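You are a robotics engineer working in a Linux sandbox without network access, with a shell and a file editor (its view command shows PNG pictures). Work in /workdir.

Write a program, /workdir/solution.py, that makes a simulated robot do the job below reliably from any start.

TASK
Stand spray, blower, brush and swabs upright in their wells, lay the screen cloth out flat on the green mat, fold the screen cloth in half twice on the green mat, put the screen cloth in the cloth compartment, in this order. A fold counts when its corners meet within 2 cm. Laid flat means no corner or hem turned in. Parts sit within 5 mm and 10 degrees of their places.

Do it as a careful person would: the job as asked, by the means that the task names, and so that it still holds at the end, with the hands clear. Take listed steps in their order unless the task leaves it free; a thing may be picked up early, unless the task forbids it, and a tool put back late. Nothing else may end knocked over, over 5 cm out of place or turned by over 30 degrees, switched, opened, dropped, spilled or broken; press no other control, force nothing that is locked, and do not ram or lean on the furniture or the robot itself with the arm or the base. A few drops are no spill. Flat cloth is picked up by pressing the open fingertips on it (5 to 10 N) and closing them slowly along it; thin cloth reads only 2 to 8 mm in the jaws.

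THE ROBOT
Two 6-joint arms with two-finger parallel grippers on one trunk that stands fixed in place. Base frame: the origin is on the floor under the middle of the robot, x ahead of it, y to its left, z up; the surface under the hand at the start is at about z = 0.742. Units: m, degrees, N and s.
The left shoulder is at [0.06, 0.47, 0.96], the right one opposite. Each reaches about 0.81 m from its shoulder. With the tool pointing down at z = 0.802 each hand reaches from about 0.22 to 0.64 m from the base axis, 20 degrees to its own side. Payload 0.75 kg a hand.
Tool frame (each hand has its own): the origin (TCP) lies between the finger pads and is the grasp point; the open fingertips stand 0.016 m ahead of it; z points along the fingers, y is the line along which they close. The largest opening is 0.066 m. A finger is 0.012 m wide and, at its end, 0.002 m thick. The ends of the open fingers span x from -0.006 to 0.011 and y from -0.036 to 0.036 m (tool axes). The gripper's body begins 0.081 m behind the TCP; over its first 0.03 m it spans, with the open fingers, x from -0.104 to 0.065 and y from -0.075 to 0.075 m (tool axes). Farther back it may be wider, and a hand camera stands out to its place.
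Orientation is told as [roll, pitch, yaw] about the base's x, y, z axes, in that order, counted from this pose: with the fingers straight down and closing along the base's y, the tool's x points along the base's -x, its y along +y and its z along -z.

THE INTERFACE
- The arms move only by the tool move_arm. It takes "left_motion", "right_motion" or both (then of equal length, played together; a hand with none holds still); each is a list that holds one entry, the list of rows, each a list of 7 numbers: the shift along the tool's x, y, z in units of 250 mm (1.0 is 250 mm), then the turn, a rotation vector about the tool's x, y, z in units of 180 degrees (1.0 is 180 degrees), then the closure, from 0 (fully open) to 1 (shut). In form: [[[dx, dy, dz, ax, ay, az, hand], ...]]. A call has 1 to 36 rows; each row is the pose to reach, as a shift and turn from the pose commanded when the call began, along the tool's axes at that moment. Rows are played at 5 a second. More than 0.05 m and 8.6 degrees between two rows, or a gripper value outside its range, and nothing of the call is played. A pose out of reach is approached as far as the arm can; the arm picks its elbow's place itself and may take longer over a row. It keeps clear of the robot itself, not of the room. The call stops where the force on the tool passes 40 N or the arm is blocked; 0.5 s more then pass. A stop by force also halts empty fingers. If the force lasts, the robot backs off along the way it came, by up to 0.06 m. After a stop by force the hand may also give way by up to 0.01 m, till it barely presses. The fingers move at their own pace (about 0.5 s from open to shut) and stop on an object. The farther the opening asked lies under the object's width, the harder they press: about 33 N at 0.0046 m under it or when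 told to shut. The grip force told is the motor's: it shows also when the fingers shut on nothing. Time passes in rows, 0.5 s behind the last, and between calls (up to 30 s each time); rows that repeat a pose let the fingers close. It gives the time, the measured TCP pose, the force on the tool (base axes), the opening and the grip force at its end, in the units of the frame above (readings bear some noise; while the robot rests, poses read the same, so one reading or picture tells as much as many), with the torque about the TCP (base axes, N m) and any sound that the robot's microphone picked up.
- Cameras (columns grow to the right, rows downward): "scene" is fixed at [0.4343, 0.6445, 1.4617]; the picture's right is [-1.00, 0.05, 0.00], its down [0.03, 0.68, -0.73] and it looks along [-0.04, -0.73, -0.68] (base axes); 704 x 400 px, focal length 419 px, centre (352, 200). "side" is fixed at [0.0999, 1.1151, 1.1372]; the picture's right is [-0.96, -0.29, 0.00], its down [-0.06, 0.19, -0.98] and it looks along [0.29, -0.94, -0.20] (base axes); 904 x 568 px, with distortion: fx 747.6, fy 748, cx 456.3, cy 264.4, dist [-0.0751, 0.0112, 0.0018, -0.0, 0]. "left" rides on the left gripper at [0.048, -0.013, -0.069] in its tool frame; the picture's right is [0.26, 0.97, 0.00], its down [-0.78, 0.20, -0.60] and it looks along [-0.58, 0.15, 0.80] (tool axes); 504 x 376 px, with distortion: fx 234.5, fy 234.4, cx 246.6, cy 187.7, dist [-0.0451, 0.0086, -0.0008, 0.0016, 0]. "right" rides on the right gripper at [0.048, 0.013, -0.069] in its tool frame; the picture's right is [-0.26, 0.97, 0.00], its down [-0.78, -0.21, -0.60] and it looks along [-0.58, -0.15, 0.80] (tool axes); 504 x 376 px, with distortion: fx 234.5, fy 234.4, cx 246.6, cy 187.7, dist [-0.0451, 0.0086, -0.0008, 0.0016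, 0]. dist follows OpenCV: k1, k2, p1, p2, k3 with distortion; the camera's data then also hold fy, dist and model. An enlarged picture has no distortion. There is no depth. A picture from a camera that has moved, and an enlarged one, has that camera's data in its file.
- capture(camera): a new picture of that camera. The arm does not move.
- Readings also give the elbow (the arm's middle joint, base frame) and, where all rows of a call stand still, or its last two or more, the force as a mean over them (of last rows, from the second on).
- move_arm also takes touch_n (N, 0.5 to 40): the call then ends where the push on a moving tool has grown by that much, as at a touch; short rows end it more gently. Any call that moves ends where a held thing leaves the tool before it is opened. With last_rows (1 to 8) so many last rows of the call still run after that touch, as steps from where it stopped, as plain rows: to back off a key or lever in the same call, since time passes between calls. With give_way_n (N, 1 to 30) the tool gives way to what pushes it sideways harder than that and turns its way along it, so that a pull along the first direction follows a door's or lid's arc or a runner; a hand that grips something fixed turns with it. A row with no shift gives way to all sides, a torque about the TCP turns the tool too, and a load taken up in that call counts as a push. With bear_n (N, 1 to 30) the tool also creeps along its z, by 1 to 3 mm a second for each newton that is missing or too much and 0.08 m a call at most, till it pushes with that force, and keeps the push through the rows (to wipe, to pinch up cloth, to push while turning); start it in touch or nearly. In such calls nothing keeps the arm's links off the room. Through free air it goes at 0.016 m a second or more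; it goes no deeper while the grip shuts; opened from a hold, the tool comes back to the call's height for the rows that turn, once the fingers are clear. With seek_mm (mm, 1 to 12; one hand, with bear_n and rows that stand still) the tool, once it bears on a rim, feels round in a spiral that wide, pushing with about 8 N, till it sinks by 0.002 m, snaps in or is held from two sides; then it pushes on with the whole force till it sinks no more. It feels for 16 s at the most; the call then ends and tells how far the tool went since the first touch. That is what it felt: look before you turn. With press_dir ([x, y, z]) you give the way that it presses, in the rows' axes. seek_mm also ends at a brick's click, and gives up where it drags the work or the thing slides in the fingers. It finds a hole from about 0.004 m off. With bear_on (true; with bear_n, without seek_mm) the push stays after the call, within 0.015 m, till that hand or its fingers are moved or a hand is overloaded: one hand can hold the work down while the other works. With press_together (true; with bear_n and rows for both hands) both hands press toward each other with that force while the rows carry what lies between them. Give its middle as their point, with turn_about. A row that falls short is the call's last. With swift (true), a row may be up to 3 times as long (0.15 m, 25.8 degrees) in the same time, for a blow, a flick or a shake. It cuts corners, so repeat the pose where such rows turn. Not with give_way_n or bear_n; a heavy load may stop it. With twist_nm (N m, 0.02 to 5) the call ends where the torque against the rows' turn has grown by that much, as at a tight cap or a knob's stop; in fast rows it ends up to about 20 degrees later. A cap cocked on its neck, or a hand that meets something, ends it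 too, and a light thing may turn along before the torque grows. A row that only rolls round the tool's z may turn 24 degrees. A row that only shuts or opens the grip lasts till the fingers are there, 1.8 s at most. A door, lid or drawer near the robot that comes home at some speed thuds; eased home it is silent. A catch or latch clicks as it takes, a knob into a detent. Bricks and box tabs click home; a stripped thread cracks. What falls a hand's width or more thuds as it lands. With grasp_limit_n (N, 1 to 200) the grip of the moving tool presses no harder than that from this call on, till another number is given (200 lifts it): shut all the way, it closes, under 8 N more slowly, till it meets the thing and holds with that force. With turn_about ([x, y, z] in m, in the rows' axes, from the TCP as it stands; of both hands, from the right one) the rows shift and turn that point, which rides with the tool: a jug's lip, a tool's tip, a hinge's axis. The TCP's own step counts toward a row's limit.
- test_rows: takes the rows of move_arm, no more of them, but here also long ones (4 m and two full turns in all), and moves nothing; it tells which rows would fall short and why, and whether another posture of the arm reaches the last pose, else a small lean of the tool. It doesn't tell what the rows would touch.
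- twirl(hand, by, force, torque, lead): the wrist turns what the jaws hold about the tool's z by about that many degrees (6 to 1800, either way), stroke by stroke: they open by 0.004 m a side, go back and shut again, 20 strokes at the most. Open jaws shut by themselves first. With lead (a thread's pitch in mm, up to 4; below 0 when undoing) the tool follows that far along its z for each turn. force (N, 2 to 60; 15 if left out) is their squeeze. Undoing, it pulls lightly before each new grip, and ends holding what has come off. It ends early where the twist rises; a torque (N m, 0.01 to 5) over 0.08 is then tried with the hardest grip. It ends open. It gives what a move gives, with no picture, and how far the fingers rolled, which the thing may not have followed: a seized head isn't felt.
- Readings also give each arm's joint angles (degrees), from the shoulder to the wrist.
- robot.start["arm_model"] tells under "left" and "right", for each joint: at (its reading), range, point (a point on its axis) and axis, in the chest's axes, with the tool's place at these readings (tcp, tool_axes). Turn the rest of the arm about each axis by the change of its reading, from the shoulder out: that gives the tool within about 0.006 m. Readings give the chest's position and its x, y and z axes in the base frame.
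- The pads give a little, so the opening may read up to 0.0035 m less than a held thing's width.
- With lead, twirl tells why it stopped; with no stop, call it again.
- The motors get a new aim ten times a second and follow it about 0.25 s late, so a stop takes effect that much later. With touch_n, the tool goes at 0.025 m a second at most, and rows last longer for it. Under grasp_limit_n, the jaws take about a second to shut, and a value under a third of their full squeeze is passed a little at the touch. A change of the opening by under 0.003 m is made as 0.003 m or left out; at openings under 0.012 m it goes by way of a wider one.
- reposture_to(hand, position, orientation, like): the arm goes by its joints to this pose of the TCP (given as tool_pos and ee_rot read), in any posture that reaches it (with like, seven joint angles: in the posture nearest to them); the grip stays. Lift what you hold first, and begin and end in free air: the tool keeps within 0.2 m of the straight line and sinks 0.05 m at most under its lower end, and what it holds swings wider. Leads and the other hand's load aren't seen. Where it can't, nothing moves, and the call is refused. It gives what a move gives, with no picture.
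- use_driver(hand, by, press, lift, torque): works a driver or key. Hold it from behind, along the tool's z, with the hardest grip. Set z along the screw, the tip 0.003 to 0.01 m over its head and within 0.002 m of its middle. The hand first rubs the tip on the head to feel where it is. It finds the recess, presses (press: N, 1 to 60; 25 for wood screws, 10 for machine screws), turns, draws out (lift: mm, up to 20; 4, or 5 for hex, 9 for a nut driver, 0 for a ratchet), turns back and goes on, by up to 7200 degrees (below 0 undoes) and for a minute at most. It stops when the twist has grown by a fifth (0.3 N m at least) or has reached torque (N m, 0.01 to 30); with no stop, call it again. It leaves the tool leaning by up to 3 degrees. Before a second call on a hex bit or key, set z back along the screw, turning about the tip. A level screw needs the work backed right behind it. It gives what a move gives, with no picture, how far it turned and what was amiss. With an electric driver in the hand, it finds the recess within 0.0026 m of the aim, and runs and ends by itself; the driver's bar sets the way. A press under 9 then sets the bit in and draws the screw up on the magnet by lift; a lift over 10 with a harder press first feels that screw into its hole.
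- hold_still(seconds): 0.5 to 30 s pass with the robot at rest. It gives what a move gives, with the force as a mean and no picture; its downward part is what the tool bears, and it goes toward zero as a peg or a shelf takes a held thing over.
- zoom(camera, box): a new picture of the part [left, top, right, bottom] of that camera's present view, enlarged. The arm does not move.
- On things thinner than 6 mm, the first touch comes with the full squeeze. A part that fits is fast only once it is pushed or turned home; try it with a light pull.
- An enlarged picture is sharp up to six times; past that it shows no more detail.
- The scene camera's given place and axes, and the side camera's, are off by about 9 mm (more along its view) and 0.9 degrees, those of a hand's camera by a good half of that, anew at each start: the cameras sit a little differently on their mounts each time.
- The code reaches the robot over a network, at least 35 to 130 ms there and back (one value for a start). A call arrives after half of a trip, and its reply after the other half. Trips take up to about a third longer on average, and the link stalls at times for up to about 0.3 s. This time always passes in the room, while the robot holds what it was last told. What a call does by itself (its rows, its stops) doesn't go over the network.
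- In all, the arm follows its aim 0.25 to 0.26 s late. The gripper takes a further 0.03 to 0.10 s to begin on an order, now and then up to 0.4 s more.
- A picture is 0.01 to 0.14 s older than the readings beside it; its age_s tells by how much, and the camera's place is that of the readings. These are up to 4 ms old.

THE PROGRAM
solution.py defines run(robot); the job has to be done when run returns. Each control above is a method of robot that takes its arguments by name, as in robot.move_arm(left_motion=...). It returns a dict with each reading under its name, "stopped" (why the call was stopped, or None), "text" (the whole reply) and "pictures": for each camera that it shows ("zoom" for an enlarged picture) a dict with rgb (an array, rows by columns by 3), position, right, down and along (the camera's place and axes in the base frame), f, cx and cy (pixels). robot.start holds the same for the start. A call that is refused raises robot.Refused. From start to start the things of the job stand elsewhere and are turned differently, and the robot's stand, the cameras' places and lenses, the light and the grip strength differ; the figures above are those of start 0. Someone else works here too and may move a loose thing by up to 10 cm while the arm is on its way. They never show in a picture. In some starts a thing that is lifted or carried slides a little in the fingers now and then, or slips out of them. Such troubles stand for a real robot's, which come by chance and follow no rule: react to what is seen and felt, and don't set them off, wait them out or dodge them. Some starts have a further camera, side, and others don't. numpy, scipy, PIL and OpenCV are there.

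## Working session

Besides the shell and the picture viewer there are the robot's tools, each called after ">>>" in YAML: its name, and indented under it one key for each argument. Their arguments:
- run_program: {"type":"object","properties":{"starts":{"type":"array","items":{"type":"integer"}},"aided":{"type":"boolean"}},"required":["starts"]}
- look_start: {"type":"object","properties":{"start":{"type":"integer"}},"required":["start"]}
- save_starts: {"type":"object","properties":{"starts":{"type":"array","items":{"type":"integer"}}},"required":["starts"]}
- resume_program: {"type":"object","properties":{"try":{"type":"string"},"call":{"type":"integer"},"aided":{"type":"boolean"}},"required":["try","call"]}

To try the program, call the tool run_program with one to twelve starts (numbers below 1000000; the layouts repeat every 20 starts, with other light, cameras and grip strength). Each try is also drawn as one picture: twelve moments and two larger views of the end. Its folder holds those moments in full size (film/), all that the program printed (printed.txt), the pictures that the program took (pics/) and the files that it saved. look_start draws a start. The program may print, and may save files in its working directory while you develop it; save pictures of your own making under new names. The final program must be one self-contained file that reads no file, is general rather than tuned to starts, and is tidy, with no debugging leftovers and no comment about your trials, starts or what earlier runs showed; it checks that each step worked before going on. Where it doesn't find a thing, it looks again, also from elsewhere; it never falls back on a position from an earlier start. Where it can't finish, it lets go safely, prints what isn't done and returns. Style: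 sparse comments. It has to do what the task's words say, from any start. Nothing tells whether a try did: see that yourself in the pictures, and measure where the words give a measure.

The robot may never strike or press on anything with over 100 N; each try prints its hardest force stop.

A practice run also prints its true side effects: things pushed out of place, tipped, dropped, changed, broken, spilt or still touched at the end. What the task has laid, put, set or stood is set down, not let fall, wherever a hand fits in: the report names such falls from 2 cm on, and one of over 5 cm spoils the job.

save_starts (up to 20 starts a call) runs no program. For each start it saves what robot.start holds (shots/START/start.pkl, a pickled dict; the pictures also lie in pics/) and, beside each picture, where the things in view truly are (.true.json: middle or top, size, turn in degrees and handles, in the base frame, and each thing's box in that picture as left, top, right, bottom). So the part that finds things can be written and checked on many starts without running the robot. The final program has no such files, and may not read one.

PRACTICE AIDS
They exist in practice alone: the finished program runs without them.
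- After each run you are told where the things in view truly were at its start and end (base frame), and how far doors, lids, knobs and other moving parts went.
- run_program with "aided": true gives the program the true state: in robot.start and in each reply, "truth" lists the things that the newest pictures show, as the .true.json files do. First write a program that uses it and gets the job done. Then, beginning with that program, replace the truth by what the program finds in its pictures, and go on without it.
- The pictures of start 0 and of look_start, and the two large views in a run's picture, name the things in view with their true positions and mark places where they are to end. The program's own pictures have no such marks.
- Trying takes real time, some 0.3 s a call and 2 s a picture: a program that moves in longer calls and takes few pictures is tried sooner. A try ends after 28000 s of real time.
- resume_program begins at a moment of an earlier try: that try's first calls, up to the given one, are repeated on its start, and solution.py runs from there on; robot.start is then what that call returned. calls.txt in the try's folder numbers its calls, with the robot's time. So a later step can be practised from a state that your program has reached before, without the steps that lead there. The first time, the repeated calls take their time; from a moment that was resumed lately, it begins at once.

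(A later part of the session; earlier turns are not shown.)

```bash
cd /workdir; cat src/f_wells.py
```

```text
# ---------------------------------------------------------------- putting the items into their wells

TRAVEL_Z = 0.92
HOVER = 0.09
GRIP_FORCE = 20
TABLE_END = -0.505
WELL_DEPTH = CASE_Z - FLOOR_Z
# How far aside each try at a well aims; every third also feels round for it.
TRIES = [(0, 0), (0, 0), (0, 0), (0, 0.002), (0, -0.002), (0, 0), (0.002, 0), (-0.002, 0), (0, 0)]
LOOKOUTS = [(0.56, 0.24), (0.42, 0.28), (0.46, -0.08), (0.44, -0.42), (0.66, 0.05), (0.66, -0.3)]


def hand_boxes(opening):
    """Low and high corners, in tool axes, of boxes around the body, the camera and the fingers."""
    boxes = [((-0.104, -0.075, -0.3), (0.065, 0.075, -0.081)), ((0.028, -0.04, -0.09), (0.07, 0.04, -0.05))]
    for back in np.arange(0.006, 0.1, 0.012):
        half = opening / 2 + 0.003 + 0.42 * back
        boxes.append(((-0.006 - 0.1 * back, -half, TIP - back - 0.006), (0.009 + 0.1 * back, half, TIP - back + 0.006)))
    return np.moveaxis(np.array(boxes), 1, 0)


def room(poses, opening, points):
    """The least distance that the hand keeps from these points, and its body and camera from the table."""
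    low, high = hand_boxes(opening)
    least = 0.05
    for position, axes in poses:
        local = ((points[norm(points - position) < 0.24] - position) @ axes)[:, None]
        lowest = position[2] + np.minimum(low[:2] * axes[2], high[:2] * axes[2]).sum(1).min()
        least = min(least, lowest - MAT_Z, np.maximum(low - local, local - high).max(2).min(initial=1))
    return least


def backed(pose, distance):
    return pose[0] - distance * pose[1][:, 2], pose[1]


def way_in(pose):
    """From travelling height to a pose, the last stretch along the fingers."""
    hover = backed(pose, HOVER)
    return [raised(hover, max(0.0, TRAVEL_Z - hover[0][2])), hover, backed(pose, HOVER / 2), pose]


def heap_in(views):
    """Points that are yellow in every view that shows them."""
    points = np.moveaxis(np.mgrid[0.22:0.7:0.012, -0.3:0.5:0.012, 0.75:0.83:0.012], 0, -1).reshape(-1, 3)
    shown = np.array([view.shows(points) for view in views])
    yellow = np.array([sample(yellowness(view), view.project(points), 0) > 0.5 for view in views])
    return points[(yellow | ~shown).all(0) & (yellow & shown).any(0)] - 0.012 * UP


def fixtures(mat):
    """Points on the robot's platform, and on the wall, the tester box and its leaning sign around the mat."""
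    platform = np.mgrid[0.17:0.17:1j, -0.56:0.56:0.02, 0.775:0.835:4j].reshape(3, -1).T
    wall = np.mgrid[-0.36:0.44:0.02, TABLE_END:TABLE_END:1j, 0.75:1.2:0.02].reshape(3, -1).T
    tester = np.mgrid[0.127:0.235:12j, 0.545:0.8:30j, 0.77:0.81:5j].reshape(3, -1).T
    sign = np.linspace((0.235, 0, 0.77), (0.395, 0, 1.0), 20)[:, None] + np.outer(np.arange(0.44, 0.8, 0.015), (0, 1, 0))
    return np.r_[platform, np.r_[wall, tester, sign.reshape(-1, 3)] + at(mat.centre, 0)]


class Packer:
    """Brings each item to where the right hand can take it from above, and stands it in its well."""

    def __init__(self, rig, mat, items):
        self.rig, self.mat, self.items = rig, mat, items
        self.case, self.heap, self.fixed = None, np.zeros((0, 3)), fixtures(mat)
        self.held, self.refuge, self.tried = None, None, []

    def loose(self):
        return [item for item in self.items if not item.packed]

    def obstacles(self, item):
        corners = self.case.corners(CASE_Z)
        return np.concatenate([self.heap, self.fixed, *np.linspace(corners, np.roll(corners, 1, 0), 20)] + [
            other.surface(other.foot, other.axis, 0.01) for other in self.items if other is not item and other.foot is not None])

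    def go_look(self, side, spot, distance):
        rig, other = self.rig, HANDS[side == "left"]
        spot = spot[0], max(spot[1], self.mat.centre[1] + TABLE_END + 0.12)
        rig.lift(*HANDS, height=TRAVEL_Z)
        rig.move(speed=0.22, closures={side: 0.0} if self.held is None else None,
                 **{side: rig.vantage(side, at(spot, TABLE_Z), distance), other: rig.parked(other)})
        return rig.look(side)

    def find_case(self):
        """Finds the case by its empty wells or, once they are filled, by the items. Gives the view."""
        loose, packed = self.loose(), [item for item in self.items if item.packed]
        for aside in ((0, 0), (0.08, 0.06), (-0.02, -0.1)):
            if len(loose) > 1:
                spot = self.mat.point([0.0, -0.335]) if self.case is None else self.case.point([0.04, 0])
                view = self.go_look("right", spot + aside, 0.3)
                case, rating = Case.rough(view, loose, packed).fit(view, loose, (0.005, 0.005, 0.002, 1.5), packed, outline=True)
            else:
                view = self.go_look("right", self.case.point([-0.025, 0.015]) + aside, 0.35)
                case, rating = Case.rough(view, loose, packed).fit_items(view, packed)
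            log("case", case.centre, case.yaw, case.z, rating)
            if rating > LIKELY:
                self.set_case(case)
                return view
        raise GiveUp("the kit case was not found")

    def set_case(self, case):
        self.case = case
        for item in self.items:
            if item.packed:
                item.foot = case.well(item) - WELL_DEPTH * UP

    def knows_others(self, item):
        return all(other.sure for other in self.loose() if other is not item)

    def survey(self, item):
        """Finds this item, and on the way the other loose ones and the heap of cloth."""
        spots = LOOKOUTS if item.foot is None else [item.foot[:2]] + LOOKOUTS
        views, best = [], (0.0,)
        for spot in spots:
            views.append(self.go_look("left" if spot[1] > 0 else "right", spot, 0.42))
            pair = [views[-1], self.rig.look("scene")]
            if len(views) == 1 and (spot[1] > 0 or not len(self.heap)):
                self.heap = heap_in(pair)
            for other in self.loose():
                if other is item or other.foot is None or spot[1] > 0:
                    found = other.find(pair)
                    if other is item:
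                        best = max(best, found, key=lambda place: place[0])
                    elif found[0] > (LIKELY if other.foot is None else SURE):
                        other.foot, other.axis, other.sure = *found[1:], found[0] > SURE
            if best[0] > SURE and (len(views) > 1 or self.knows_others(item)):
                break
        if best[0] < LIKELY:
            raise GiveUp(f"the {item.name} was not found")
        item.foot, item.axis = best[1:]

    def grips(self, item, side):
        """Poses in which this hand could take the item, each with its cost."""
        arm, centre = self.rig.arms[side], item.foot + item.grip * item.axis
        out = arm.outward(centre)
        if item.axis[2] > 0.7:
            return [((centre, facing(out + swing, lean)), abs(swing) / 60 + abs(lean - 25) / 25)
                    for swing in range(-90, 91, 15) for lean in (0, 15, 20, 26, 33, 40, 48, 56, 64)]
        grips = []
        for lean, spin, roll in itertools.product((40, 32, 26, 20, 10, 0, -15, -30, -45), (180, 0), (0, 12, -12, 24, -24)):
            axes = rotation(np.radians(roll) * item.axis) @ facing(bearing(-item.axis), lean, spin)
            short = max(0.0, TIP + (0.002 + abs(axes[2, :2]) @ (0.006, item.radius + 0.011) - item.radius) / -axes[2, 2])
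            if short < TIP - 0.003:
                grips.append((backed((centre, axes), short),
                              abs(lean - 32) / 20 if lean >= 20 and spin and not roll else 4 + (abs(lean) + 2 * abs(roll)) / 20))
        return grips

    def drops(self, item, side, grip):
        """Poses on the mat at which to let go: upright where the grip allows it, else lying in a handier way."""
        arm, right = self.rig.arms[side], self.rig.arms["right"]
        foot, axis = (item.foot - grip[0]) @ grip[1], item.axis @ grip[1]
        upright = axis[2] < -0.3 and axis[0] < 0.1 and (item.axis[2] > 0.7 or abs(grip[1][2, 1]) < 0.1)
        for local in itertools.product((-0.04, -0.08, -0.12, 0.0), (0.06, 0.02, 0.1, -0.04) if upright else (0.06, 0.0, 0.11, -0.05)):
            spot = self.mat.point(local)
            out = arm.outward(spot)
            if upright:
                if all(right.can(pose) for pose in way_in((at(spot, MAT_Z + item.grip), facing(90)))):
                    for swing in (0, 25, -25):
                        axes = facing(out + swing, np.degrees(np.arctan2(-axis[0], -axis[2])))
                        yield at(spot, MAT_Z) - axes @ foot, axes
            else:
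                for heading in (105, -5, 125):
                    turn, centre = yawed(heading - bearing(-item.axis)), item.foot + item.grip * item.axis
                    yield at(spot, centre[2] + MAT_Z - TABLE_Z) + turn @ (grip[0] - centre), turn @ grip[1]

    def route(self, item, side, grip, drop, opening, obstacles):
        """A way from grip to drop that clears everything, or None. It runs low only if all other items have been found."""
        arm, body = self.rig.arms[side], (item.surface(item.foot, item.axis, 0.012) - grip[0]) @ grip[1]
        if not all(arm.can(pose) for pose in way_in(drop)) or room(way_in(drop), opening, obstacles) < 0.016:
            return None
        for height in sorted((0.015, 0.04, 0.07, 0.1, 0.145), reverse=not self.knows_others(item)):
            route = [raised(grip, height), raised(drop, height)]
            poses = route[:1] + arm.line(*route, 14)
            points = np.array([position + body @ axes.T for position, axes in poses])
            near = obstacles[obstacles[:, 2] > points[..., 2].min() - 0.015]
            if (points[..., 2].min() > MAT_Z + 0.008 and all(arm.can(pose) for pose in poses)
                    and room(poses[1:], item.width, obstacles) > 0.012
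                    and (not len(near) or cKDTree(near).query(points[1:].reshape(-1, 3))[0].min() > 0.016)):
                return route + [raised(drop, 0.012)]
        return None

    def plan(self, item):
        """The clearest way to bring the item onto the mat: its room, side, opening, grip and route; or None."""
        obstacles, choices = self.obstacles(item), []
        for side in HANDS:
            for grip, cost in self.grips(item, side):
                if all(self.rig.arms[side].can(pose) for pose in way_in(grip)):
                    cost += sum(norm(point - grip[0]) < 0.012 and norm(turn_between(axes, grip[1])) < 0.4 for point, axes in self.tried)
                    for play in (0.02, 0.012):
                        opening = min(JAW, 2 * item.radius + play)
                        clear = room(way_in(grip), opening, obstacles)
                        choices.append((cost + 2 * (play < 0.02) + 400 * max(0.0, 0.016 - clear), clear, side, opening, grip))
        for _, clear, side, opening, grip in sorted(choices, key=lambda choice: choice[0])[:60]:
            for drop in self.drops(item, side, grip):
                route = self.route(item, side, grip, drop, opening, obstacles)
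                if route:
                    return clear, side, opening, grip, route
        return None

    def take(self, item, side, grip, opening):
        """Looks at the item once more from close by and grips it. Gives how far it was from where it was thought."""
        rig, arm, other = self.rig, self.rig.arms[side], HANDS[side == "left"]
        rig.lift(*HANDS, height=TRAVEL_Z)
        if norm(rig.arms[other].goal[0] - grip[0]) < 0.35:
            rig.park(other)
        if rig.move(speed=0.22, closures={side: 0.0}, **{side: way_in(grip)[:2]}):
            raise Lost
        view = rig.look(side)
        rating, foot, axis = item.on_table(item.foot, item.axis, [view], 0.006)
        note("hover", rig, item=item, place=(foot, axis), view=view, rating=rating)
        if rating < LIKELY + (0.05 if norm(foot - item.foot) > 0.004 else -0.05) or norm(foot - item.foot) > 0.02:
            raise Lost
        turn = yawed(bearing(axis) - bearing(item.axis)) if axis[2] < 0.7 else np.eye(3)
        grip, shift = (foot + turn @ (grip[0] - item.foot), turn @ grip[1]), foot - item.foot
        item.foot, item.axis = foot, axis
        if rig.move(speed=0.07, closures={side: 1 - opening / JAW}, **{side: [backed(grip, HOVER - 0.01), grip]}):
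            self.fixed = np.r_[self.fixed, tip_of(arm.pose) + np.outer((-0.5, 0.5), opening * grip[1][:, 1])]
            rig.move(**{side: backed(arm.goal, 0.04)})
            raise Lost
        rig.settle(side)
        rig.jaws({side: 0.0}, grasp_limit_n=GRIP_FORCE)
        position, axes = arm.pose
        self.held, self.refuge = ((foot - position) @ axes, axis @ axes), grip
        log("gripped", item.name, side, arm.gap, rig.reply[side + "_finger_force"], self.held)
        self.check_grip(item, side)
        return shift

    def check_grip(self, item, side):
        """Keeps track of where the held item is, and of whether it still is held."""
        position, axes = self.rig.arms[side].pose
        item.foot, item.axis = position + axes @ self.held[0], axes @ self.held[1]
        if not 0.4 * item.width < self.rig.arms[side].gap < 2 * item.radius + 0.004:
            raise Lost

    def carry(self, item, side, route, speed=0.14):
        stopped = self.rig.move(speed=speed, **{side: route})
        self.check_grip(item, side)
        if stopped:
            raise Lost

    def see_in_hand(self, item, side):
        view = self.rig.look(side)
        position, axes = view.tool
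        self.check_grip(item, side)
        freedom = np.r_[shifts([item.axis, np.cross(item.axis, axes[:, 1]), axes[:, 1]], (0.005, 0.0025, 0.001)),
                        turns([axes[:, 1], np.cross(item.axis, axes[:, 1])], (3, 0.7))]
        for width in (1, 3):
            rating, foot, axis = item.fit(item.foot, item.axis, [view], freedom * width, 0.06)
            note("held", self.rig, item=item, place=(foot, axis), view=view, rating=rating)
            if rating > LIKELY + 0.05:
                item.foot, item.axis, self.held = foot, axis, ((foot - position) @ axes, axis @ axes)
                return view
        raise Lost

    def standing(self, foot, axes):
        """The pose, turned about like this, at which the held item stands upright on this spot."""
        axes = upright_to(axes @ self.held[1]).T @ axes
        return foot - axes @ self.held[0], axes

    def let_go(self, item, side, play=0.016):
        rig, arm = self.rig, self.rig.arms[side]
        rig.jaws({side: min(JAW, 2 * item.radius + play)}, rows=4, grasp_limit_n=200)
        self.held = None
        rig.move(speed=0.12, **{side: way_in(arm.goal)[1::-1]})

    def set_down(self, item):
        """Puts the item back, if a hand still holds it, and opens that hand."""
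        for side, arm in self.rig.arms.items():
            if arm.closure > 0.9:
                if arm.gap > 0.008:
                    height = max(arm.goal[0][2], self.refuge[0][2] + 0.05)
                    self.rig.move(speed=0.1, **{side: [(at(pose[0], height), pose[1]) for pose in (arm.goal, self.refuge)]
                                                + [raised(self.refuge, 0.025)]})
                    self.rig.press(side, 3, rows=15)
                self.let_go(item, side)

    def bring(self, item, side, opening, grip, route):
        rig = self.rig
        self.tried.append(grip)
        shift = self.take(item, side, grip, opening)
        self.carry(item, side, [(route[0][0] + shift, route[0][1])] + route[1:])
        drop = self.refuge = raised(route[-1], -0.012)
        self.see_in_hand(item, side)
        if item.axis[2] > 0.7:
            drop = self.standing(at(item.foot, MAT_Z), drop[1])
        self.carry(item, side, [raised(drop, 0.012), raised(drop, 0.004)], 0.06)
        rig.settle(side)
        rig.press(side, 3, rows=6)
        self.check_grip(item, side)
        note("stood", rig, item=item)
        self.let_go(item, side)

    def aim(self, item):
        """With the item in hand beside its well, gives where the well is."""
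        others = [other for other in self.items if other.packed] + [item]
        for _ in range(3):
            axes = facing(90 + self.case.yaw)
            beside = at(self.case.point(item.well + [-0.045, 0.012]), self.case.z + 0.016)
            self.carry(item, "right", self.standing(beside, axes))
            view = self.see_in_hand(item, "right")
            case, rating = self.case.fit(view, self.loose(), (0.003, 0.003, 0.001, 0.5), others)
            close, match = case.fit(view, [item], (0.001, 0.001, 0.0001, 0.01), others)
            note("well", self.rig, item=item, case=close, view=view, rating=(rating, match))
            if min(rating, match) > LIKELY and item.foot[2] > case.z + 0.004:
                self.set_case(case)
                return close.well(item)
            if min(rating, match) <= LIKELY:
                self.find_case()
                self.cross_case(item)
        raise Lost

    def cross_case(self, item):
        over = at(self.case.point([0.0, item.well[1] + 0.012]), self.case.z + 0.018)
        self.carry(item, "right", [self.standing(at(item.foot, max(item.foot[2], over[2])), self.rig.arms["right"].goal[1]),
                                   self.standing(over, facing(90 + self.case.yaw))])

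    def push_in(self, item, well, **options):
        """Presses the item down and gives how deep it then is in the well."""
        self.rig.press("right", 4, rows=8, **options)
        self.check_grip(item, "right")
        note("in", self.rig, item=item, well=well)
        return well[2] - item.foot[2]

    def insert(self, item):
        rig, arm = self.rig, self.rig.arms["right"]
        self.carry(item, "right", raised(arm.goal, 0.02), 0.08)
        self.see_in_hand(item, "right")
        self.cross_case(item)
        for attempt, aside in enumerate(TRIES):
            well, axes = self.aim(item) + at(aside, 0), facing(90 + self.case.yaw)
            self.carry(item, "right", self.standing(well + 0.017 * UP, axes), 0.08)
            rig.home_in("right", [self.standing(well + height * UP, axes) for height in (0.013, 0.01, 0.007, 0.004, -0.005)])
            depth = self.push_in(item, well)
            if depth < 0.004 and attempt % 3 == 2:
                depth = self.push_in(item, well, seek_mm=4)
            if 0.004 < depth < WELL_DEPTH - 0.005:
                depth = self.push_in(item, well)
            if depth > 0.008:
                return self.let_go(item, "right", 0.012)
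            self.carry(item, "right", raised(arm.goal, depth + 0.016), 0.06)
        raise Lost

    def seated(self, item, view):
        """Whether the item is seen to stand in its well."""
        home = self.case.well(item) - WELL_DEPTH * UP
        rating, item.foot, item.axis = item.fit(home, UP, [view], np.r_[shifts(np.eye(3), (0.0015, 0.0015, 0.005)),
                                                                      turns(np.eye(3)[:2], (2, 2))], 0.06)
        note("seated", self.rig, item=item, place=(item.foot, item.axis), view=view, rating=rating, well=home)
        return rating > LIKELY - 0.1 and self.in_well(item)

    def in_well(self, item):
        return abs(item.foot + WELL_DEPTH * UP - self.case.well(item)).max() < 0.008 and item.axis[2] > np.cos(np.radians(8))

    def step(self, item):
        """One move that brings the item nearer to its well."""
        grip = (item.foot + item.grip * item.axis, facing(90 + self.case.yaw))
        opening = min(JAW, 2 * item.radius + 0.016)
        if (item.axis[2] > 0.96 and all(self.rig.arms["right"].can(pose) for pose in way_in(grip))
                and room(way_in(grip), opening, self.obstacles(item)) > 0.004):
            self.take(item, "right", grip, opening)
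            self.insert(item)
            item.packed = self.seated(item, self.rig.look("right"))
            if not item.packed:
                raise Lost
            return
        plan = self.plan(item)
        if plan is None:
            raise Lost
        log("plan", item.name, plan[:3], plan[3][0], lean_of(plan[3]), [p[0] for p in plan[4]])
        self.bring(item, *plan[1:])

    def pack(self, item):
        known = False
        for _ in range(12):
            if not known:
                self.survey(item)
                if self.in_well(item):
                    item.packed = True
                    return
            try:
                self.step(item)
                known = True
            except Lost:
                log("LOST", item.name, traceback.format_exc().split("\n")[-6:-2])
                known = False
                self.set_down(item)
            if item.packed:
                return
        raise GiveUp(f"the {item.name} could not be stood in its well")

    def confirm(self, view):
        """Stands those items in their wells again that are no longer seen there."""
        for item in self.items:
            item.packed = self.seated(item, view)
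        for item in self.loose():
            self.pack(item)
```

```bash
cd /workdir; grep -n "STOW_SCOOP" -r runs/063_start60/solution.py; grep -n "def scoop" -A22 runs/063_start60/solution.py; grep -n "def stow" -A32 runs/063_start60/solution.py; cat dev/devtools.py dev/xlib.py
```

```text
2003:STOW_SCOOP = 0.046
2069:        yaw = fingers.scoop(packet, start + HALO * way, way, keys(0.04), STOW_SCOOP)
2284:SCOOP=[.041,.046][which_start()%2]; STOW_SCOOP=[.036,.046,.030][which_start()%3]
1747:    def scoop(self, sheet, point, way, keys, opening=PINCH):
1748-        """Takes all layers at an edge with the right hand: one finger stays on them, the other sweeps in."""
1749-        arm = self.arms["right"]
1750-        grip = next(iter(self.grips("right", [(0, point, way)], keys, (0,), opening, opening - 0.006)), None)
1751-        if grip is None:
1752-            raise Lost
1753-        axes = rotation(np.radians(-3) * at(left_of(way), 0)) @ grip.pose[1]
1754-        self.touch(sheet, {"right": (tip_of(grip.pose) - TIP * axes[:, 2], axes)}, opening)
1755-        position, axes = arm.aim
1756-        plan = [(arm.inverse(position + at(way, 0) * opening / 2 * part, axes, arm.wanted), arm.closure + (1 - arm.closure) * part)
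1757-                for part in np.arange(1, 9) / 8]
1758-        if self.rig.send({"right": plan}, bear_n=PINCH_FORCE, press_dir=(-UP @ axes).tolist()):
1759-            self.rig.press("right", PINCH_FORCE, 0.0, rows=2)
1760-        arm.aim = (at(arm.aim[0], arm.forward(arm.joints)[0][2]), arm.aim[1])
1761-        arm.goal, arm.wanted, arm.aim_known = arm.pose, arm.joints, False
1762-        if self.missed(["right"]):
1763-            raise Lost
1764-        return arm.yaw(grip.pose)
1765-
1766-    def carry(self, speed, **routes):
1767-        stopped = self.rig.move(speed=speed, **routes)
1768-        if stopped or any(self.arms[side].gap < EMPTY for side in routes):
1769-            raise Lost
--
2252:def scoop(rig,side,way,shift,force,rows=8):
2253-    a=rig.arms[side]; aim=a.aim; c0=a.closure
2254-    plan=[(a.inverse(aim[0]+at(way,0)*shift*k/rows,aim[1],a.wanted),c0+(1-c0)*k/rows) for k in range(1,rows+1)]
2255-    r=rig.send({side:plan},bear_n=force,press_dir=(-UP@aim[1]).tolist())
2256-    if not r: a.aim=(at(a.aim[0],a.forward(a.joints)[0][2]),a.aim[1])
2257-    a.goal,a.wanted,a.aim_known=a.pose,a.joints,False
2258-    if r: rig.press(side,force,0.0,rows=2)
2259-    log('scoop',r,a.gap,tip_of(a.pose))
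2260:def scoop_at(rig,side,edge,way,opening,out=.006,tilt=3,force=7,z=CLOTH_Z):
2261-    a=rig.arms[side]; pose=any_level(a,edge+way*(opening/2-out),bearing(way),z); t=tip_of(pose)
2262-    ax=rotation(-np.radians(tilt)*at(left_of(way),0))@pose[1]; pose=(t-TIP*ax[:,2],ax)
2263-    touch(rig,side,pose,opening,force); scoop(rig,side,way,opening/2,force); return a.yaw(pose)
2264-def packer_of(rig,th):
2265-    P=Packer(rig,th['mat'],kit())
2266-    for it in P.items: it.packed=True
2267-    P.set_case(th['case']); return P
2268-def folder_of(rig,mat,P,around=None):
2269-    P.heap=np.zeros((0,3)); D=Folder(Fingers(rig,P.obstacles(None)),mat,P)
2270-    if around is not None: D.around=np.array(around)
2271-    return D
2272-def cornershots(rig,name):
2273-    save(name+'.png',np.hstack([cv2.resize(rig.look_at('scene',c+.035*np.array(list(itertools.product((-1,1),(-1,1),(0,)))),1.0).rgb[:,152:552],(200,200),interpolation=cv2.INTER_AREA) for c in true_corners(rig)]))
2274-def shot(rig, name, c, r=.11, h=.16):
2275-    save(name + '.png', rig.look_at('scene', at(c, .742) + np.array(list(itertools.product((-r, r), (-r, r), (0, h)))), 1.0).rgb)
2276-    if 'side' in rig.robot.start['pictures']:
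2277-        v = View(rig.robot.start['pictures']['side']); p = v.project(at(c, .742 + h / 2)); save(name + 's.png', rig.robot.zoom(camera='side', box=[int(a) for a in np.r_[p - [90, 57], p + [90, 57]]])['pictures']['zoom']['rgb'])
2278-    log(name, (true_corners(rig) * 1000).round().astype(int).tolist(), quality(rig.robot.truth['screen cloth']), [a.gap for a in rig.arms.values()])
2279-def P_(tip, axes): return (np.asarray(tip) - TIP * axes[:, 2], axes)
2280-def around(p,r): return np.asarray(p)+r*np.array(list(itertools.product((-1,1),(-1,1),(0,))))
2281-
2282-
2055:    def stow(self, packet):
2056-        """Scoops the packet up by its fold and draws it low over the case's wall. Gives whether it lies inside."""
2057-        fingers, packer = self.fingers, self.packer
2058-        packer.find_case()
2059-        fingers.obstacles = packer.obstacles(None)
2060-        case, (start, end) = packer.case, packet.corners().mean(0)
2061-        way = unit(end - start)
2062-        turn = case.yaw + 90 - bearing(way)
2063-
2064-        def keys(depth):
2065-            last = depth - norm(end - start) / 2
2066-            steps = (0.255, 0.82), (0.125, 0.83), (0.015, 0.83), (last, 0.8), (last, 0.77)
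2067-            return [(at(start + depth * way, 0.78), 0)] + [(at(case.point([COMPARTMENT[0], y]), z), turn) for y, z in steps]
2068-
2069-        yaw = fingers.scoop(packet, start + HALO * way, way, keys(0.04), STOW_SCOOP)
2070-        depth = (fingers.tip("right")[:2] - start) @ way
2071-        log("stow", start, depth, self.rig.arms["right"].gap)
2072-        note("scooped", self.rig, pts=around(fingers.tip("right"), 0.1))
2073-        self.around, self.trail = case.point(COMPARTMENT), None
2074-        fingers.carry(0.09, right=[fingers.pose("right", point, yaw + more) for point, more in keys(depth)])
2075-        note("inside", self.rig, pts=around(at(self.around, 0.76), 0.1))
2076-        fingers.release("right", opening=0.04)
2077-        view = packer.find_case()
2078-        packet = sheet_in([view, self.rig.look("scene")], FLOOR_Z + 0.007)
2079-        packer.confirm(view)
2080-        if packet is None:
2081-            return False
2082-        packet.views = [view, view]
2083-        note("stowed", self.rig, packet)
2084-        log("off", packer.case.local(packet.box.centre) - COMPARTMENT, packet.box.yaw - packer.case.yaw, packet.misfit(HALF, HALF))
2085-        return (abs(packer.case.local(packet.outline) - COMPARTMENT).max() < COMPARTMENT_SIZE / 2
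2086-                and abs(packet.box.size - HALF).max() < 0.025)
2087-
import pickle, time, os, traceback
np.set_printoptions(linewidth=200, suppress=True, precision=3)
class Spy:
    """dev wrapper: counts calls, keeps truth"""
    def __init__(s, robot, n0=0):
        s._r = robot; s.start = robot.start; s.Refused = robot.Refused; s.n = n0; s.truth = {}; s.time = 0
        s._note(robot.start)
    def _note(s, r):
        for t in r.get('truth') or []: s.truth[t['name']] = t
        s.time = r.get('time_s', s.time)
    def __getattr__(s, name):
        if name.startswith('_'): raise AttributeError(name)
        f = getattr(s._r, name)
        def g(**k):
            s.n += 1
            r = f(**k); s._note(r)
            if r.get('stopped'): log('   [%d] %s stopped: %s' % (s.n, name, r['stopped']))
            odd = [l for l in r['text'].split('\n') if not l.startswith(('left_', 'right_', 'left joints', 'right joints', 'chest', 'time', 'taken', 'stopped')) and 'times;' not in l and 'so far' not in l and 'truth' not in l]
            if odd and name != 'test_rows': log('   [%d] %s note: %s' % (s.n, name, ' | '.join(odd)[:300]))
            return r
        return g
def checkpoint(name, rig, **things):
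    spy = rig.robot; rig.robot = None
    pickle.dump(dict(rig=rig.__dict__ | dict(arms={k: a.__dict__ for k, a in rig.arms.items()}), n=spy.n, start=spy.start,
                     things={k: (type(v).__name__, v.__dict__) for k, v in things.items()}), open(name + '.ckpt', 'wb'))
    rig.robot = spy
    log('CHECKPOINT', name, 'call', spy.n, 'time', spy.time)
def restore(path, robot):
    D = pickle.load(open(path, 'rb'))
    def make(cls, d):
        o = object.__new__(cls); o.__dict__.update(d); return o
    rig = make(Rig, D['rig']); rig.arms = {k: make(Arm, a) for k, a in rig.arms.items()}
    rig.robot = Spy(robot, D['n']); rig.robot.start = D['start']
    return rig, {k: make(globals()[c], d) for k, (c, d) in D['things'].items()}
def save(name, rgb): cv2.imwrite(name, np.ascontiguousarray(rgb[..., ::-1]))

import builtins
T0=time.time()
def log(*a):
    with open('log.txt','a') as f: builtins.print(*a,file=f)
print=log
NOTE=[0]
TN=dict(spray='spray bottle',blower='air blower',brush='dust brush',swabs='swab tube')
def note_item(tag,rig,item,place=None,view=None,rating=None,case=None,well=None):
    t=rig.robot.truth.get(TN[item.name],{}); foot,axis=place or (item.foot,item.axis)
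    if view is not None:
        im=cv2.resize(np.ascontiguousarray(view.rgb),None,fx=2,fy=2,interpolation=cv2.INTER_CUBIC)
        pts=foot+item.edges(foot,axis,view)[0]@upright_to(axis).T
        if case is not None:
            loc,_=case.rims([item],False); pts=np.r_[pts,np.c_[case.point(loc[:,:2]),np.full(len(loc),case.z)]]
        for q in view.project(pts)*2+.5: cv2.circle(im,tuple(np.int32(q.clip(-1e4,1e4)*16).tolist()),12,(255,255,0),-1,cv2.LINE_AA,4)
        save(tag+'_'+item.name+'.png',im)
    log(tag,item.name,'c',rig.robot.n,'t',rig.robot.time,'w',round(time.time()-T0),'foot',(foot*1000).round(1),'axis',axis[:2].round(3),'r',None if rating is None else np.round(rating,2),
        '' if well is None else 'off well %s'%((foot-well)*1000).round(1),'true',t.get('centre'),t.get('tilt'),'gap',[a.gap for a in rig.arms.values()])
def note(name,rig,sheet=None,pts=None,**k):
    """dev: picture and truth of this moment"""
    NOTE[0]+=1; tag='n%02d_%s'%(NOTE[0],name)
    if 'item' in k: return note_item(tag,rig,**k)
    if sheet is None:
        if pts is None: pts=np.array([[x,y,z] for x in (.25,.62) for y in (-.3,.12) for z in (.74,1.05 if name=='hung' else .8)])
        save(tag+'.png',rig.look_at('scene',pts,1.0).rgb)
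    t=rig.robot.truth.get('screen cloth',{})
    if sheet is not None:
        g=Raster((.2,-.57),(.7,.35),.001); c=sheet.centre
        g=Raster(c-[.22,.26],c+[.22,.26],.001)
        pts=np.dstack([g.xy,np.full(g.shape,CLOTH_Z)])
        im=g.warp(sheet.views[-1],sheet.views[-1].rgb,CLOTH_Z)*.6
        for v in sheet.views[-2::-1]:
            m=v.shows(pts[::4,::4]); m=cv2.resize(m.astype(np.uint8),g.shape[::-1])>0; im[m]=g.warp(v,v.rgb,CLOTH_Z)[m]
        im=np.ascontiguousarray(im.clip(0,255).astype(np.uint8)); P=lambda p:tuple(int(round(a)) for a in g.cells(p))
        cv2.polylines(im,[g.cells(sheet.outline).round().astype(np.int32)],True,(255,255,255),1)
        for v in sheet.vertices:
            cv2.circle(im,P(v.point),4,(0,255,255),1); cv2.putText(im,'%.1f'%v.flaw,P(v.point+v.inward*.03),0,.5,(0,0,255),2)
        for k,q in enumerate(t.get('own_corners',[])): cv2.circle(im,P(q),3,(255,0,0),-1)
        cv2.putText(im,tag,(3,15),0,.5,(255,255,255),1)
        save(tag+'.png',im); pickle.dump(([v.__dict__ for v in sheet.views],t),open(tag+'.pkl','wb'))
    log(tag,'c',rig.robot.n,'t',rig.robot.time,'w',round(time.time()-T0),t.get('own_corners'),t.get('lies_open'),quality(t),[a.gap for a in rig.arms.values()],
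        '' if sheet is None else ('area %.3f'%(sheet.area/CLOTH**2),sheet.box.size.round(3).tolist()))
def which_start():
    return int(os.getcwd().split('start')[-1].split('_')[0])
def adopt(robot, ckpt, n0=0):
    """resume anywhere: calibration from a checkpoint, state from robot.start"""
    rig, things = restore(ckpt, robot); rig.robot.n = n0
    rig.take(robot.start)
    for a in rig.arms.values():
        a.wanted = a.joints.copy(); a.goal = a.pose; a.aim = a.forward(a.servo_aim(a.joints, 0))[:2]; a.aim_known = False
        a.closure = 1.0 if a.gap < .012 else float(np.clip(1 - a.gap / JAW, 0, 1))
    return rig, things
def closeup(rig, name, p, side, dist=.17, r=.05):
    rig.lift(side); rig.move(speed=.22, closures={side: 0.0}, **{side: rig.vantage(side, np.array(p, float), dist)})
    save(name + '.png', rig.look_at(side, np.array(p) + r * np.array(list(itertools.product((-1, 1), (-1, 1), (0,)))), 1.0).rgb)
def true_corners(rig): return np.array(rig.robot.truth['screen cloth']['own_corners'])
def quality(t):
    if 'own_corners' not in t: return ''
    c=np.array(t['own_corners']); o=t['lies_open']; r=lambda a:np.round(np.array(a)*1000).astype(int).tolist()
    if o>.85:
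        best=None
        for m in (1,-1):
            q=np.array([[-1,-1],[1,-1],[1,1],[-1,1]])*.147*[1,m]; u,_,v=np.linalg.svd((c[:,:2]-c[:,:2].mean(0)).T@q); e=c[:,:2]-c[:,:2].mean(0)-q@(u@v).T
        return 'FLAT sides %s z %s top %s'%(r(norm(c-np.roll(c,1,0))-.294),r(c[:,2]-.742),r(t['top_z']-.742))
    if .42<o<.62:
        d=sorted((norm(c[i]-c[j]),i,j) for i in range(4) for j in range(i))[:2]
        if d[1][0]<.05: return 'STRIP '+' '.join('%s=%d'%(r((c[i]-c[j])*np.sign(c[i,2]-c[j,2]+1e-6)),l*1000) for l,i,j in d)
    if o<.36 and norm(c[:,None]-c).max()<.07: return 'PACKET max %d %s top %s'%(norm(c[:,None]-c).max()*1000,r(c-at(c.mean(0),.742)),r(t['top_z']-.742))
    return ''
class _Suppress:
    def __init__(s, *k): s.k = k
    def __enter__(s): pass
    def __exit__(s, t, v, tb):
        if t is None or not issubclass(t, s.k): return False
        fr = traceback.extract_tb(tb)
        if fr[0].name == 'work': log('LOST', ['File line %d, in %s' % (f.lineno, f.name) for f in fr][-3:])
        return True
class contextlib: suppress = _Suppress
def any_level(arm,xy,closing,z=CLOTH_Z):
    ps=[p for p in (arm.level(at(xy,z),closing+90),arm.level(at(xy,z),closing-90)) if p]
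    return min(ps,key=lambda p:abs(wrap(arm.yaw(p)-arm.outward(p[0])))+2*lean_of(p)) if ps else None
def slide(rig,side,shift,force,speed=.05):
    a=rig.arms[side]; n=int(np.ceil(norm(shift)/speed*5)); g=a.goal; R=a.aim[1]
    r=rig.follow({side:[(g[0]+at(shift,0)*k/n,g[1]) for k in range(1,n+1)]},relax=False,**(dict(bear_n=force,press_dir=(-R[2]).tolist()) if force else {}))
    a.aim=(at(a.aim[0],a.forward(a.joints)[0][2]),a.aim[1]) if force else a.aim; a.aim_known=False
    log('slide',r,a.pose[0],a.goal[0],rig.reply[side+'_contact_force'])
def peek(rig,name,cam,p,r=.05):
    save(name+'.png',rig.look_at(cam,np.array(p)+r*np.array(list(itertools.product((-1,1),(-1,1),(0,.6)))),1.0).rgb); log(name,true_corners(rig).tolist(),[a.gap for a in rig.arms.values()],rig.robot.time)
def shut(rig,side,force=7,rows=6):
    for k in range(3):
        if not rig.press(side,force,0.0,rows=rows if k==0 else 2): break
    log('shut',side,rig.arms[side].gap)
def forces(rig,tag): log(tag,[(rig.reply[s+'_contact_force'],rig.arms[s].pose[0].round(3).tolist(),rig.arms[s].gap) for s in HANDS],rig.robot.time)
def variant():
    n=int(open('/workdir/tmp/variant').read()); open('/workdir/tmp/variant','w').write(str(n+1)); log('VARIANT',n); return n
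def packer_of(rig,th):
    P=Packer(rig,th['mat'],kit())
    for it in P.items: it.packed=True
    P.set_case(th['case']); return P
def folder_of(rig,mat,P,around=None):
    P.heap=np.zeros((0,3)); D=Folder(Fingers(rig,P.obstacles(None)),mat,P)
    if around is not None: D.around=np.array(around)
    return D
def cornershots(rig,name):
    save(name+'.png',np.hstack([cv2.resize(rig.look_at('scene',c+.035*np.array(list(itertools.product((-1,1),(-1,1),(0,)))),1.0).rgb[:,152:552],(200,200),interpolation=cv2.INTER_AREA) for c in true_corners(rig)]))
def shot(rig, name, c, r=.11, h=.16):
    save(name + '.png', rig.look_at('scene', at(c, .742) + np.array(list(itertools.product((-r, r), (-r, r), (0, h)))), 1.0).rgb)
    if 'side' in rig.robot.start['pictures']:
        v = View(rig.robot.start['pictures']['side']); p = v.project(at(c, .742 + h / 2)); save(name + 's.png', rig.robot.zoom(camera='side', box=[int(a) for a in np.r_[p - [90, 57], p + [90, 57]]])['pictures']['zoom']['rgb'])
    log(name, (true_corners(rig) * 1000).round().astype(int).tolist(), quality(rig.robot.truth['screen cloth']), [a.gap for a in rig.arms.values()])
def P_(tip, axes): return (np.asarray(tip) - TIP * axes[:, 2], axes)
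def around(p,r): return np.asarray(p)+r*np.array(list(itertools.product((-1,1),(-1,1),(0,))))
def cs(rig, tag):
    rig.robot.capture(camera='scene'); c = true_corners(rig); t = tip_of(rig.arms['right'].pose)
    log(tag, 'tip', (t * 1000).round().astype(int).tolist(), 'rel', ((c - at(t, .742)) * 1000).round().astype(int).tolist(), 'max', round(norm(c[:, None] - c).max() * 1000), round(norm(c[:, None, :2] - c[:, :2]).max() * 1000), 'top', round((rig.robot.truth['screen cloth']['top_z'] - .742) * 1000), rig.arms['right'].gap)
def ridge_grab(D, strip, out=.048, high=.029, lift=.08, bias=.002, lean=-26):
    fingers, rig, (left, right) = D.fingers, D.rig, D.rig.arms.values()
    near, far = strip.corners().mean(1); inward = unit(far - near)
    heading, spot = bearing(inward), near + D.margin * inward + bias * left_of(inward)
    pleat = next(filter(left.can, (tipped(at(spot, CLOTH_Z), facing(heading - skew, 35)) for skew in range(0, 13, 2))), None)
    rig.park("right"); fingers.pinch(strip, {"left": Grip(0, pleat, inward)}, 0.046, tries=1); spot = fingers.tip("left")[:2]
    fingers.carry(0.06, left=tipped(at(spot, MAT_Z + lift), pleat[1]))
    ridge = tipped(at(spot + out * inward, MAT_Z + high), facing(heading, lean)); log('can', right.can(ridge))
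    rig.move(speed=0.2, closures={"right": 1 - 0.05 / JAW}, right=tipped(tip_of(ridge) + at(0.07 * inward, 0.08), facing(heading, -16)))
    rig.move(speed=0.1, close=True, right=backed(ridge, 0.04)); rig.settle("right")
    rig.move(speed=0.06, close=True, right=ridge); rig.settle("right")
    shot(rig, 's0', spot + .06 * inward, .09, .05)
    fingers.clasp("right"); rig.jaws({"left": 0.025})
    rig.move(speed=0.1, close=True, left=[backed(left.goal, 0.03), raised(backed(left.goal, 0.03), 0.06)]); rig.park("left")
    return spot, inward
def trailing(frame, x, y, z, pitch):
    return tipped(at(frame.point([x, y]), z), facing(frame.yaw + 90, pitch, -90))
def eye(rig, name):
    v = View(rig.robot.start['pictures']['right']); a = rig.arms['right']; p = v.project(tip_of(a.pose), a.camera(a.pose))
    save(name + '.png', rig.robot.zoom(camera='right', box=[int(x) for x in np.r_[np.clip(p - [170, 127], 0, None), np.clip(p + [170, 127], None, [504, 376])]])['pictures']['zoom']['rgb'])
def sweep(rig, way, shift, to, force=7, rows=8):
    a = rig.arms['right']; position, axes = a.aim; c0 = a.closure; c1 = 1 - to / JAW
    plan = [(a.inverse(position + at(way, 0) * shift * k / rows, axes, a.wanted), c0 + (c1 - c0) * k / rows) for k in range(1, rows + 1)]
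    r = rig.send({'right': plan}, bear_n=force, press_dir=(-UP @ axes).tolist())
    if r: rig.press('right', force, to, rows=2)
    a.aim = (at(a.aim[0], a.forward(a.joints)[0][2]), a.aim[1]); a.goal, a.wanted, a.aim_known = a.pose, a.joints, False
def end_pose(D, edge, way, op, out, tilt):
    return pitched(D.rig.arms['right'].level(at(edge + way * (op / 2 - out), CLOTH_Z), bearing(way) - 90), way, tilt)
def flip(D, tip, stop, yaw, h=.018, rise=.062):
    F = D.fingers; way = unit(stop - tip)
    F.carry(.1, right=[F.pose('right', at(tip + (stop - tip) * (1 - np.cos(a)) / 2, MAT_Z + h + rise * np.sin(a)), yaw) for a in np.radians([25, 50, 75, 100, 125, 150, 180])])
def brush(rig, way, wide=.022):
    rig.jaws({'right': wide}, rows=3); g = rig.arms['right'].goal
    rig.move(speed=.08, right=[(g[0] + at(way, 0) * .03 + .012 * UP, g[1]), (g[0] + at(way, 0) * .06 + .08 * UP, g[1])])
def low_stow(D, case):
    F, rig = D.fingers, D.rig; arm = rig.arms['right']
    packet = D.look(); start, end = packet.corners().mean(0); way = unit(end - start); yaw = bearing(way) - 90
    F.approach(packet, {"right": F.pose("right", at(start + 0.012 * way, MAT_Z), yaw)}, LOOP, 0.006); rig.settle('right'); F.clasp('right')
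    tip = F.tip('right')[:2]; ell = (end - tip) @ way; log('ell', ell); cs(rig, 'grabbed')
    F.carry(.06, right=F.pose('right', at(tip - .005 * way, MAT_Z + .025), yaw)); x = COMPARTMENT[0] + .003
    F.carry(.08, right=[trailing(case, x, y, FLOOR_Z + h, p) for y, h, p in ((.21, .035, 20), (.15, .05, 20), (.09, .052, 20), (.03, .04, 20), (.074 - ell, .03, 10), (.074 - ell, .018, 10))])
    F.release('right', opening=.035); cs(rig, 'released'); shot(rig, 's9', case.point(COMPARTMENT), .1, .04)
def state(rig, tag, edge, way):
    a = rig.arms['right']; p = a.pose; t = tip_of(p); y = p[1][:, 1] * np.sign(p[1][:2, 1] @ way)
    log('  ', tag, 'tilt %.2f' % np.degrees(np.arcsin(y[2])), 'outer/inner in %.1f %.1f' % tuple(((t + s * y * a.gap / 2)[:2] - edge) @ way * 1000 for s in (-1, 1)),
        'z %.1f %.1f' % tuple(((t + s * y * a.gap / 2)[2] - MAT_Z) * 1000 for s in (-1, 1)), 'gap', a.gap, rig.reply['right_finger_force'], rig.reply['right_contact_force'])
def staged(D, strip, edge, way, op, tilts, force=7, out=.006, follow=.5, stages=4, pics=True, to=0.0, limit=None, rows=8):
    """tilts: tilt at the start and at the end of each stage"""
    F, rig = D.fingers, D.rig; a = rig.arms['right']
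    F.approach(strip, {'right': end_pose(D, edge, way, op, out, tilts[0])}, op, .002); state(rig, 'hover', edge, way)
    rig.press('right', force, bear_on=True); state(rig, 'press', edge, way); n = rows // stages; lim = dict(grasp_limit_n=limit) if limit else {}
    if pics: eye(rig, 'e0')
    for s in range(stages):
        plan = []; base = a.aim
        for k in range(1, n + 1):
            p = pitched(base, way, (tilts[s + 1] - tilts[s]) * k / n)
            plan.append((a.inverse(p[0] + at(way, 0) * follow * (op - to) * k / rows, p[1], a.wanted), 1 - (op - (op - to) * (s * n + k) / rows) / JAW))
        r = rig.send({'right': plan}, bear_n=force, bear_on=s < stages - 1, **lim, press_dir=(-UP @ base[1]).tolist())
        a.aim = (at(a.aim[0], a.forward(a.joints)[0][2]), a.aim[1]); a.goal, a.wanted, a.aim_known = a.pose, a.joints, False
        state(rig, 'stage', edge, way)
        if pics: eye(rig, 'e%d' % (s + 1))
    if r: rig.press('right', force, to, rows=2)
    F.carry(0.06, right=[raised(a.goal, 0.004), raised(a.goal, 0.014)]); state(rig, 'up', edge, way); eye(rig, 'e9')
def flip_over(D, start, end, way):
    F, arm = D.fingers, D.rig.arms['right']; tip, yaw = F.tip('right')[:2], bearing(way) - 90
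    inset = (tip - start) @ way; length = norm(end - start) - 2 * inset - SHORT
    arc = [at(tip + way * length * (1 - np.cos(angle)) / 2, MAT_Z + 0.018 + 0.062 * np.sin(angle)) for angle in np.radians([25, 50, 75, 100, 125, 150, 180])]
    F.carry(0.1, right=[F.pose("right", point, yaw) for point in arc]); note("over", D.rig, pts=around(arc[-1], 0.1))
    D.rig.jaws({"right": 0.022}, rows=3)
    D.rig.move(speed=0.08, right=[F.pose("right", arc[-1] + at(way * (inset + far), high), yaw) for far, high in LEAVE])
    note("done", D.rig, pts=around(at(end - .07 * way, .75), 0.1))
def rolling(D, strip, edge, way, op, step, least, force=7, out=.006, follow=.5, stages=1, limit=None, rows=8, tilt_of_gap=None):
    F, rig = D.fingers, D.rig; a = rig.arms['right']; gaps = np.linspace(op, 0, rows + 1)
    tilts = np.degrees(np.arcsin(step / np.maximum(gaps, least))) if tilt_of_gap is None else tilt_of_gap(gaps)
    F.approach(strip, {'right': end_pose(D, edge, way, op, out, tilts[0])}, op, .002)
    rig.press('right', force, bear_on=True); state(rig, 'press', edge, way); n = rows // stages; lim = dict(grasp_limit_n=limit) if limit else {}
    for s in range(stages):
        plan = []; base = a.aim
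        for k in range(1, n + 1):
            p = pitched(base, way, tilts[s * n + k] - tilts[s * n])
            plan.append((a.inverse(p[0] + at(way, 0) * follow * op * k / rows, p[1], a.wanted), 1 - gaps[s * n + k] / JAW))
        r = rig.send({'right': plan}, bear_n=force, bear_on=s < stages - 1, **lim, press_dir=(-UP @ base[1]).tolist())
        a.aim = (at(a.aim[0], a.forward(a.joints)[0][2]), a.aim[1]); a.goal, a.wanted, a.aim_known = a.pose, a.joints, False
        state(rig, 'stage', edge, way)
        if stages > 1: eye(rig, 'e%d' % (s + 1))
    if r: rig.press('right', force, 0.0, rows=2)
    F.carry(0.06, right=[raised(a.goal, 0.004), raised(a.goal, 0.014)]); state(rig, 'up', edge, way); eye(rig, 'e9')
def pk(rig, tag):
    rig.robot.capture(camera='scene'); c = true_corners(rig)
    log(tag, ((c - [0, 0, .742]) * 1000).round().astype(int).tolist(), 'max', round(norm(c[:, None] - c).max() * 1000), round(norm(c[:, None, :2] - c[:, :2]).max() * 1000), 'top', round((rig.robot.truth['screen cloth']['top_z'] - .742) * 1000))
def even_up(D, way, op=.05, travel=.02, force=4, inside=.004, side_in=.03, tilt=0):
    F, rig = D.fingers, D.rig
    packet = D.look(); far = packet.corners()[1, 1]; log('corner', far, packet.box.size)
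    spot = far - (HALO + inside + op / 2) * way - side_in * packet.box.axes[0]
    side, g = min(((s, g) for s in HANDS for g in F.grips(s, [(0, spot, way)], (), (0,))), key=lambda p: p[1].cost); a = rig.arms[side]
    log('even', side, lean_of(g.pose)); rig.park(other_than(side))
    F.approach(None, {side: pitched(raised(g.pose, .003), way, tilt)}, op, .004)
    F.rub({side: way * travel / 2}, np.linspace(op, op - travel, 6)[1:], force); pk(rig, 'slid')
    v = View(rig.robot.start['pictures'][side]); p = v.project(tip_of(a.pose), a.camera(a.pose))
    save('e1.png', rig.robot.zoom(camera=side, box=[int(x) for x in np.r_[np.clip(p - [170, 127], 0, None), np.clip(p + [170, 127], None, [504, 376])]])['pictures']['zoom']['rgb'])
    rig.move(speed=.06, **{side: [raised(a.goal, .004), raised(a.goal, .06)]}); rig.park(side); note('even', rig, pts=around(at(far - .07 * way - [.07, 0], .75), 0.1)); pk(rig, 'evened')
def eye2(rig, side, name):
    a = rig.arms[side]; v = View(rig.robot.start['pictures'][side]); p = v.project(tip_of(a.pose), a.camera(a.pose))
    save(name + '.png', rig.robot.zoom(camera=side, box=[int(x) for x in np.r_[np.clip(p - [170, 127], 0, None), np.clip(p + [170, 127], None, [504, 376])]])['pictures']['zoom']['rgb'])
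def pull_top(D, end, way, back=.045, op=.03, pull=.02, dx=.015, hover=None, lift=.012, px=0):
    F, rig = D.fingers, D.rig
    spot = end - back * way - dx * left_of(way)
    side, g = min(((s, g) for s in ('right',) for g in F.grips(s, [(0, spot, way)], (), (0,))), key=lambda p: p[1].cost); a = rig.arms[side]
    log('pull', side, lean_of(g.pose)); rig.park(other_than(side))
    if hover:
        F.approach(None, {side: g.pose}, op, hover); rig.settle(side); rig.jaws({side: 0.0}, rows=5)
    else:
        F.approach(None, {side: raised(g.pose, .004)}, op, .004); rig.press(side, 5, bear_on=True); shut(rig, side, 5)
    log('gap', a.gap); eye2(rig, side, 'e1'); pk(rig, 'pinched'); p = a.goal; z = MAT_Z + lift - tip_of(p)[2]
    rig.move(speed=.05, **{side: [raised(p, z), (p[0] + at(way * pull - px * left_of(way), z), p[1])]}); pk(rig, 'pulled'); note('pulled', rig, pts=around(at(end - .07 * way, .75), 0.1))
    rig.jaws({side: op}, rows=3); rig.move(speed=.06, **{side: [raised(a.goal, .004), raised(a.goal, .08)]}); note('even', rig, pts=around(at(end - .07 * way, .75), 0.1)); pk(rig, 'evened')
```

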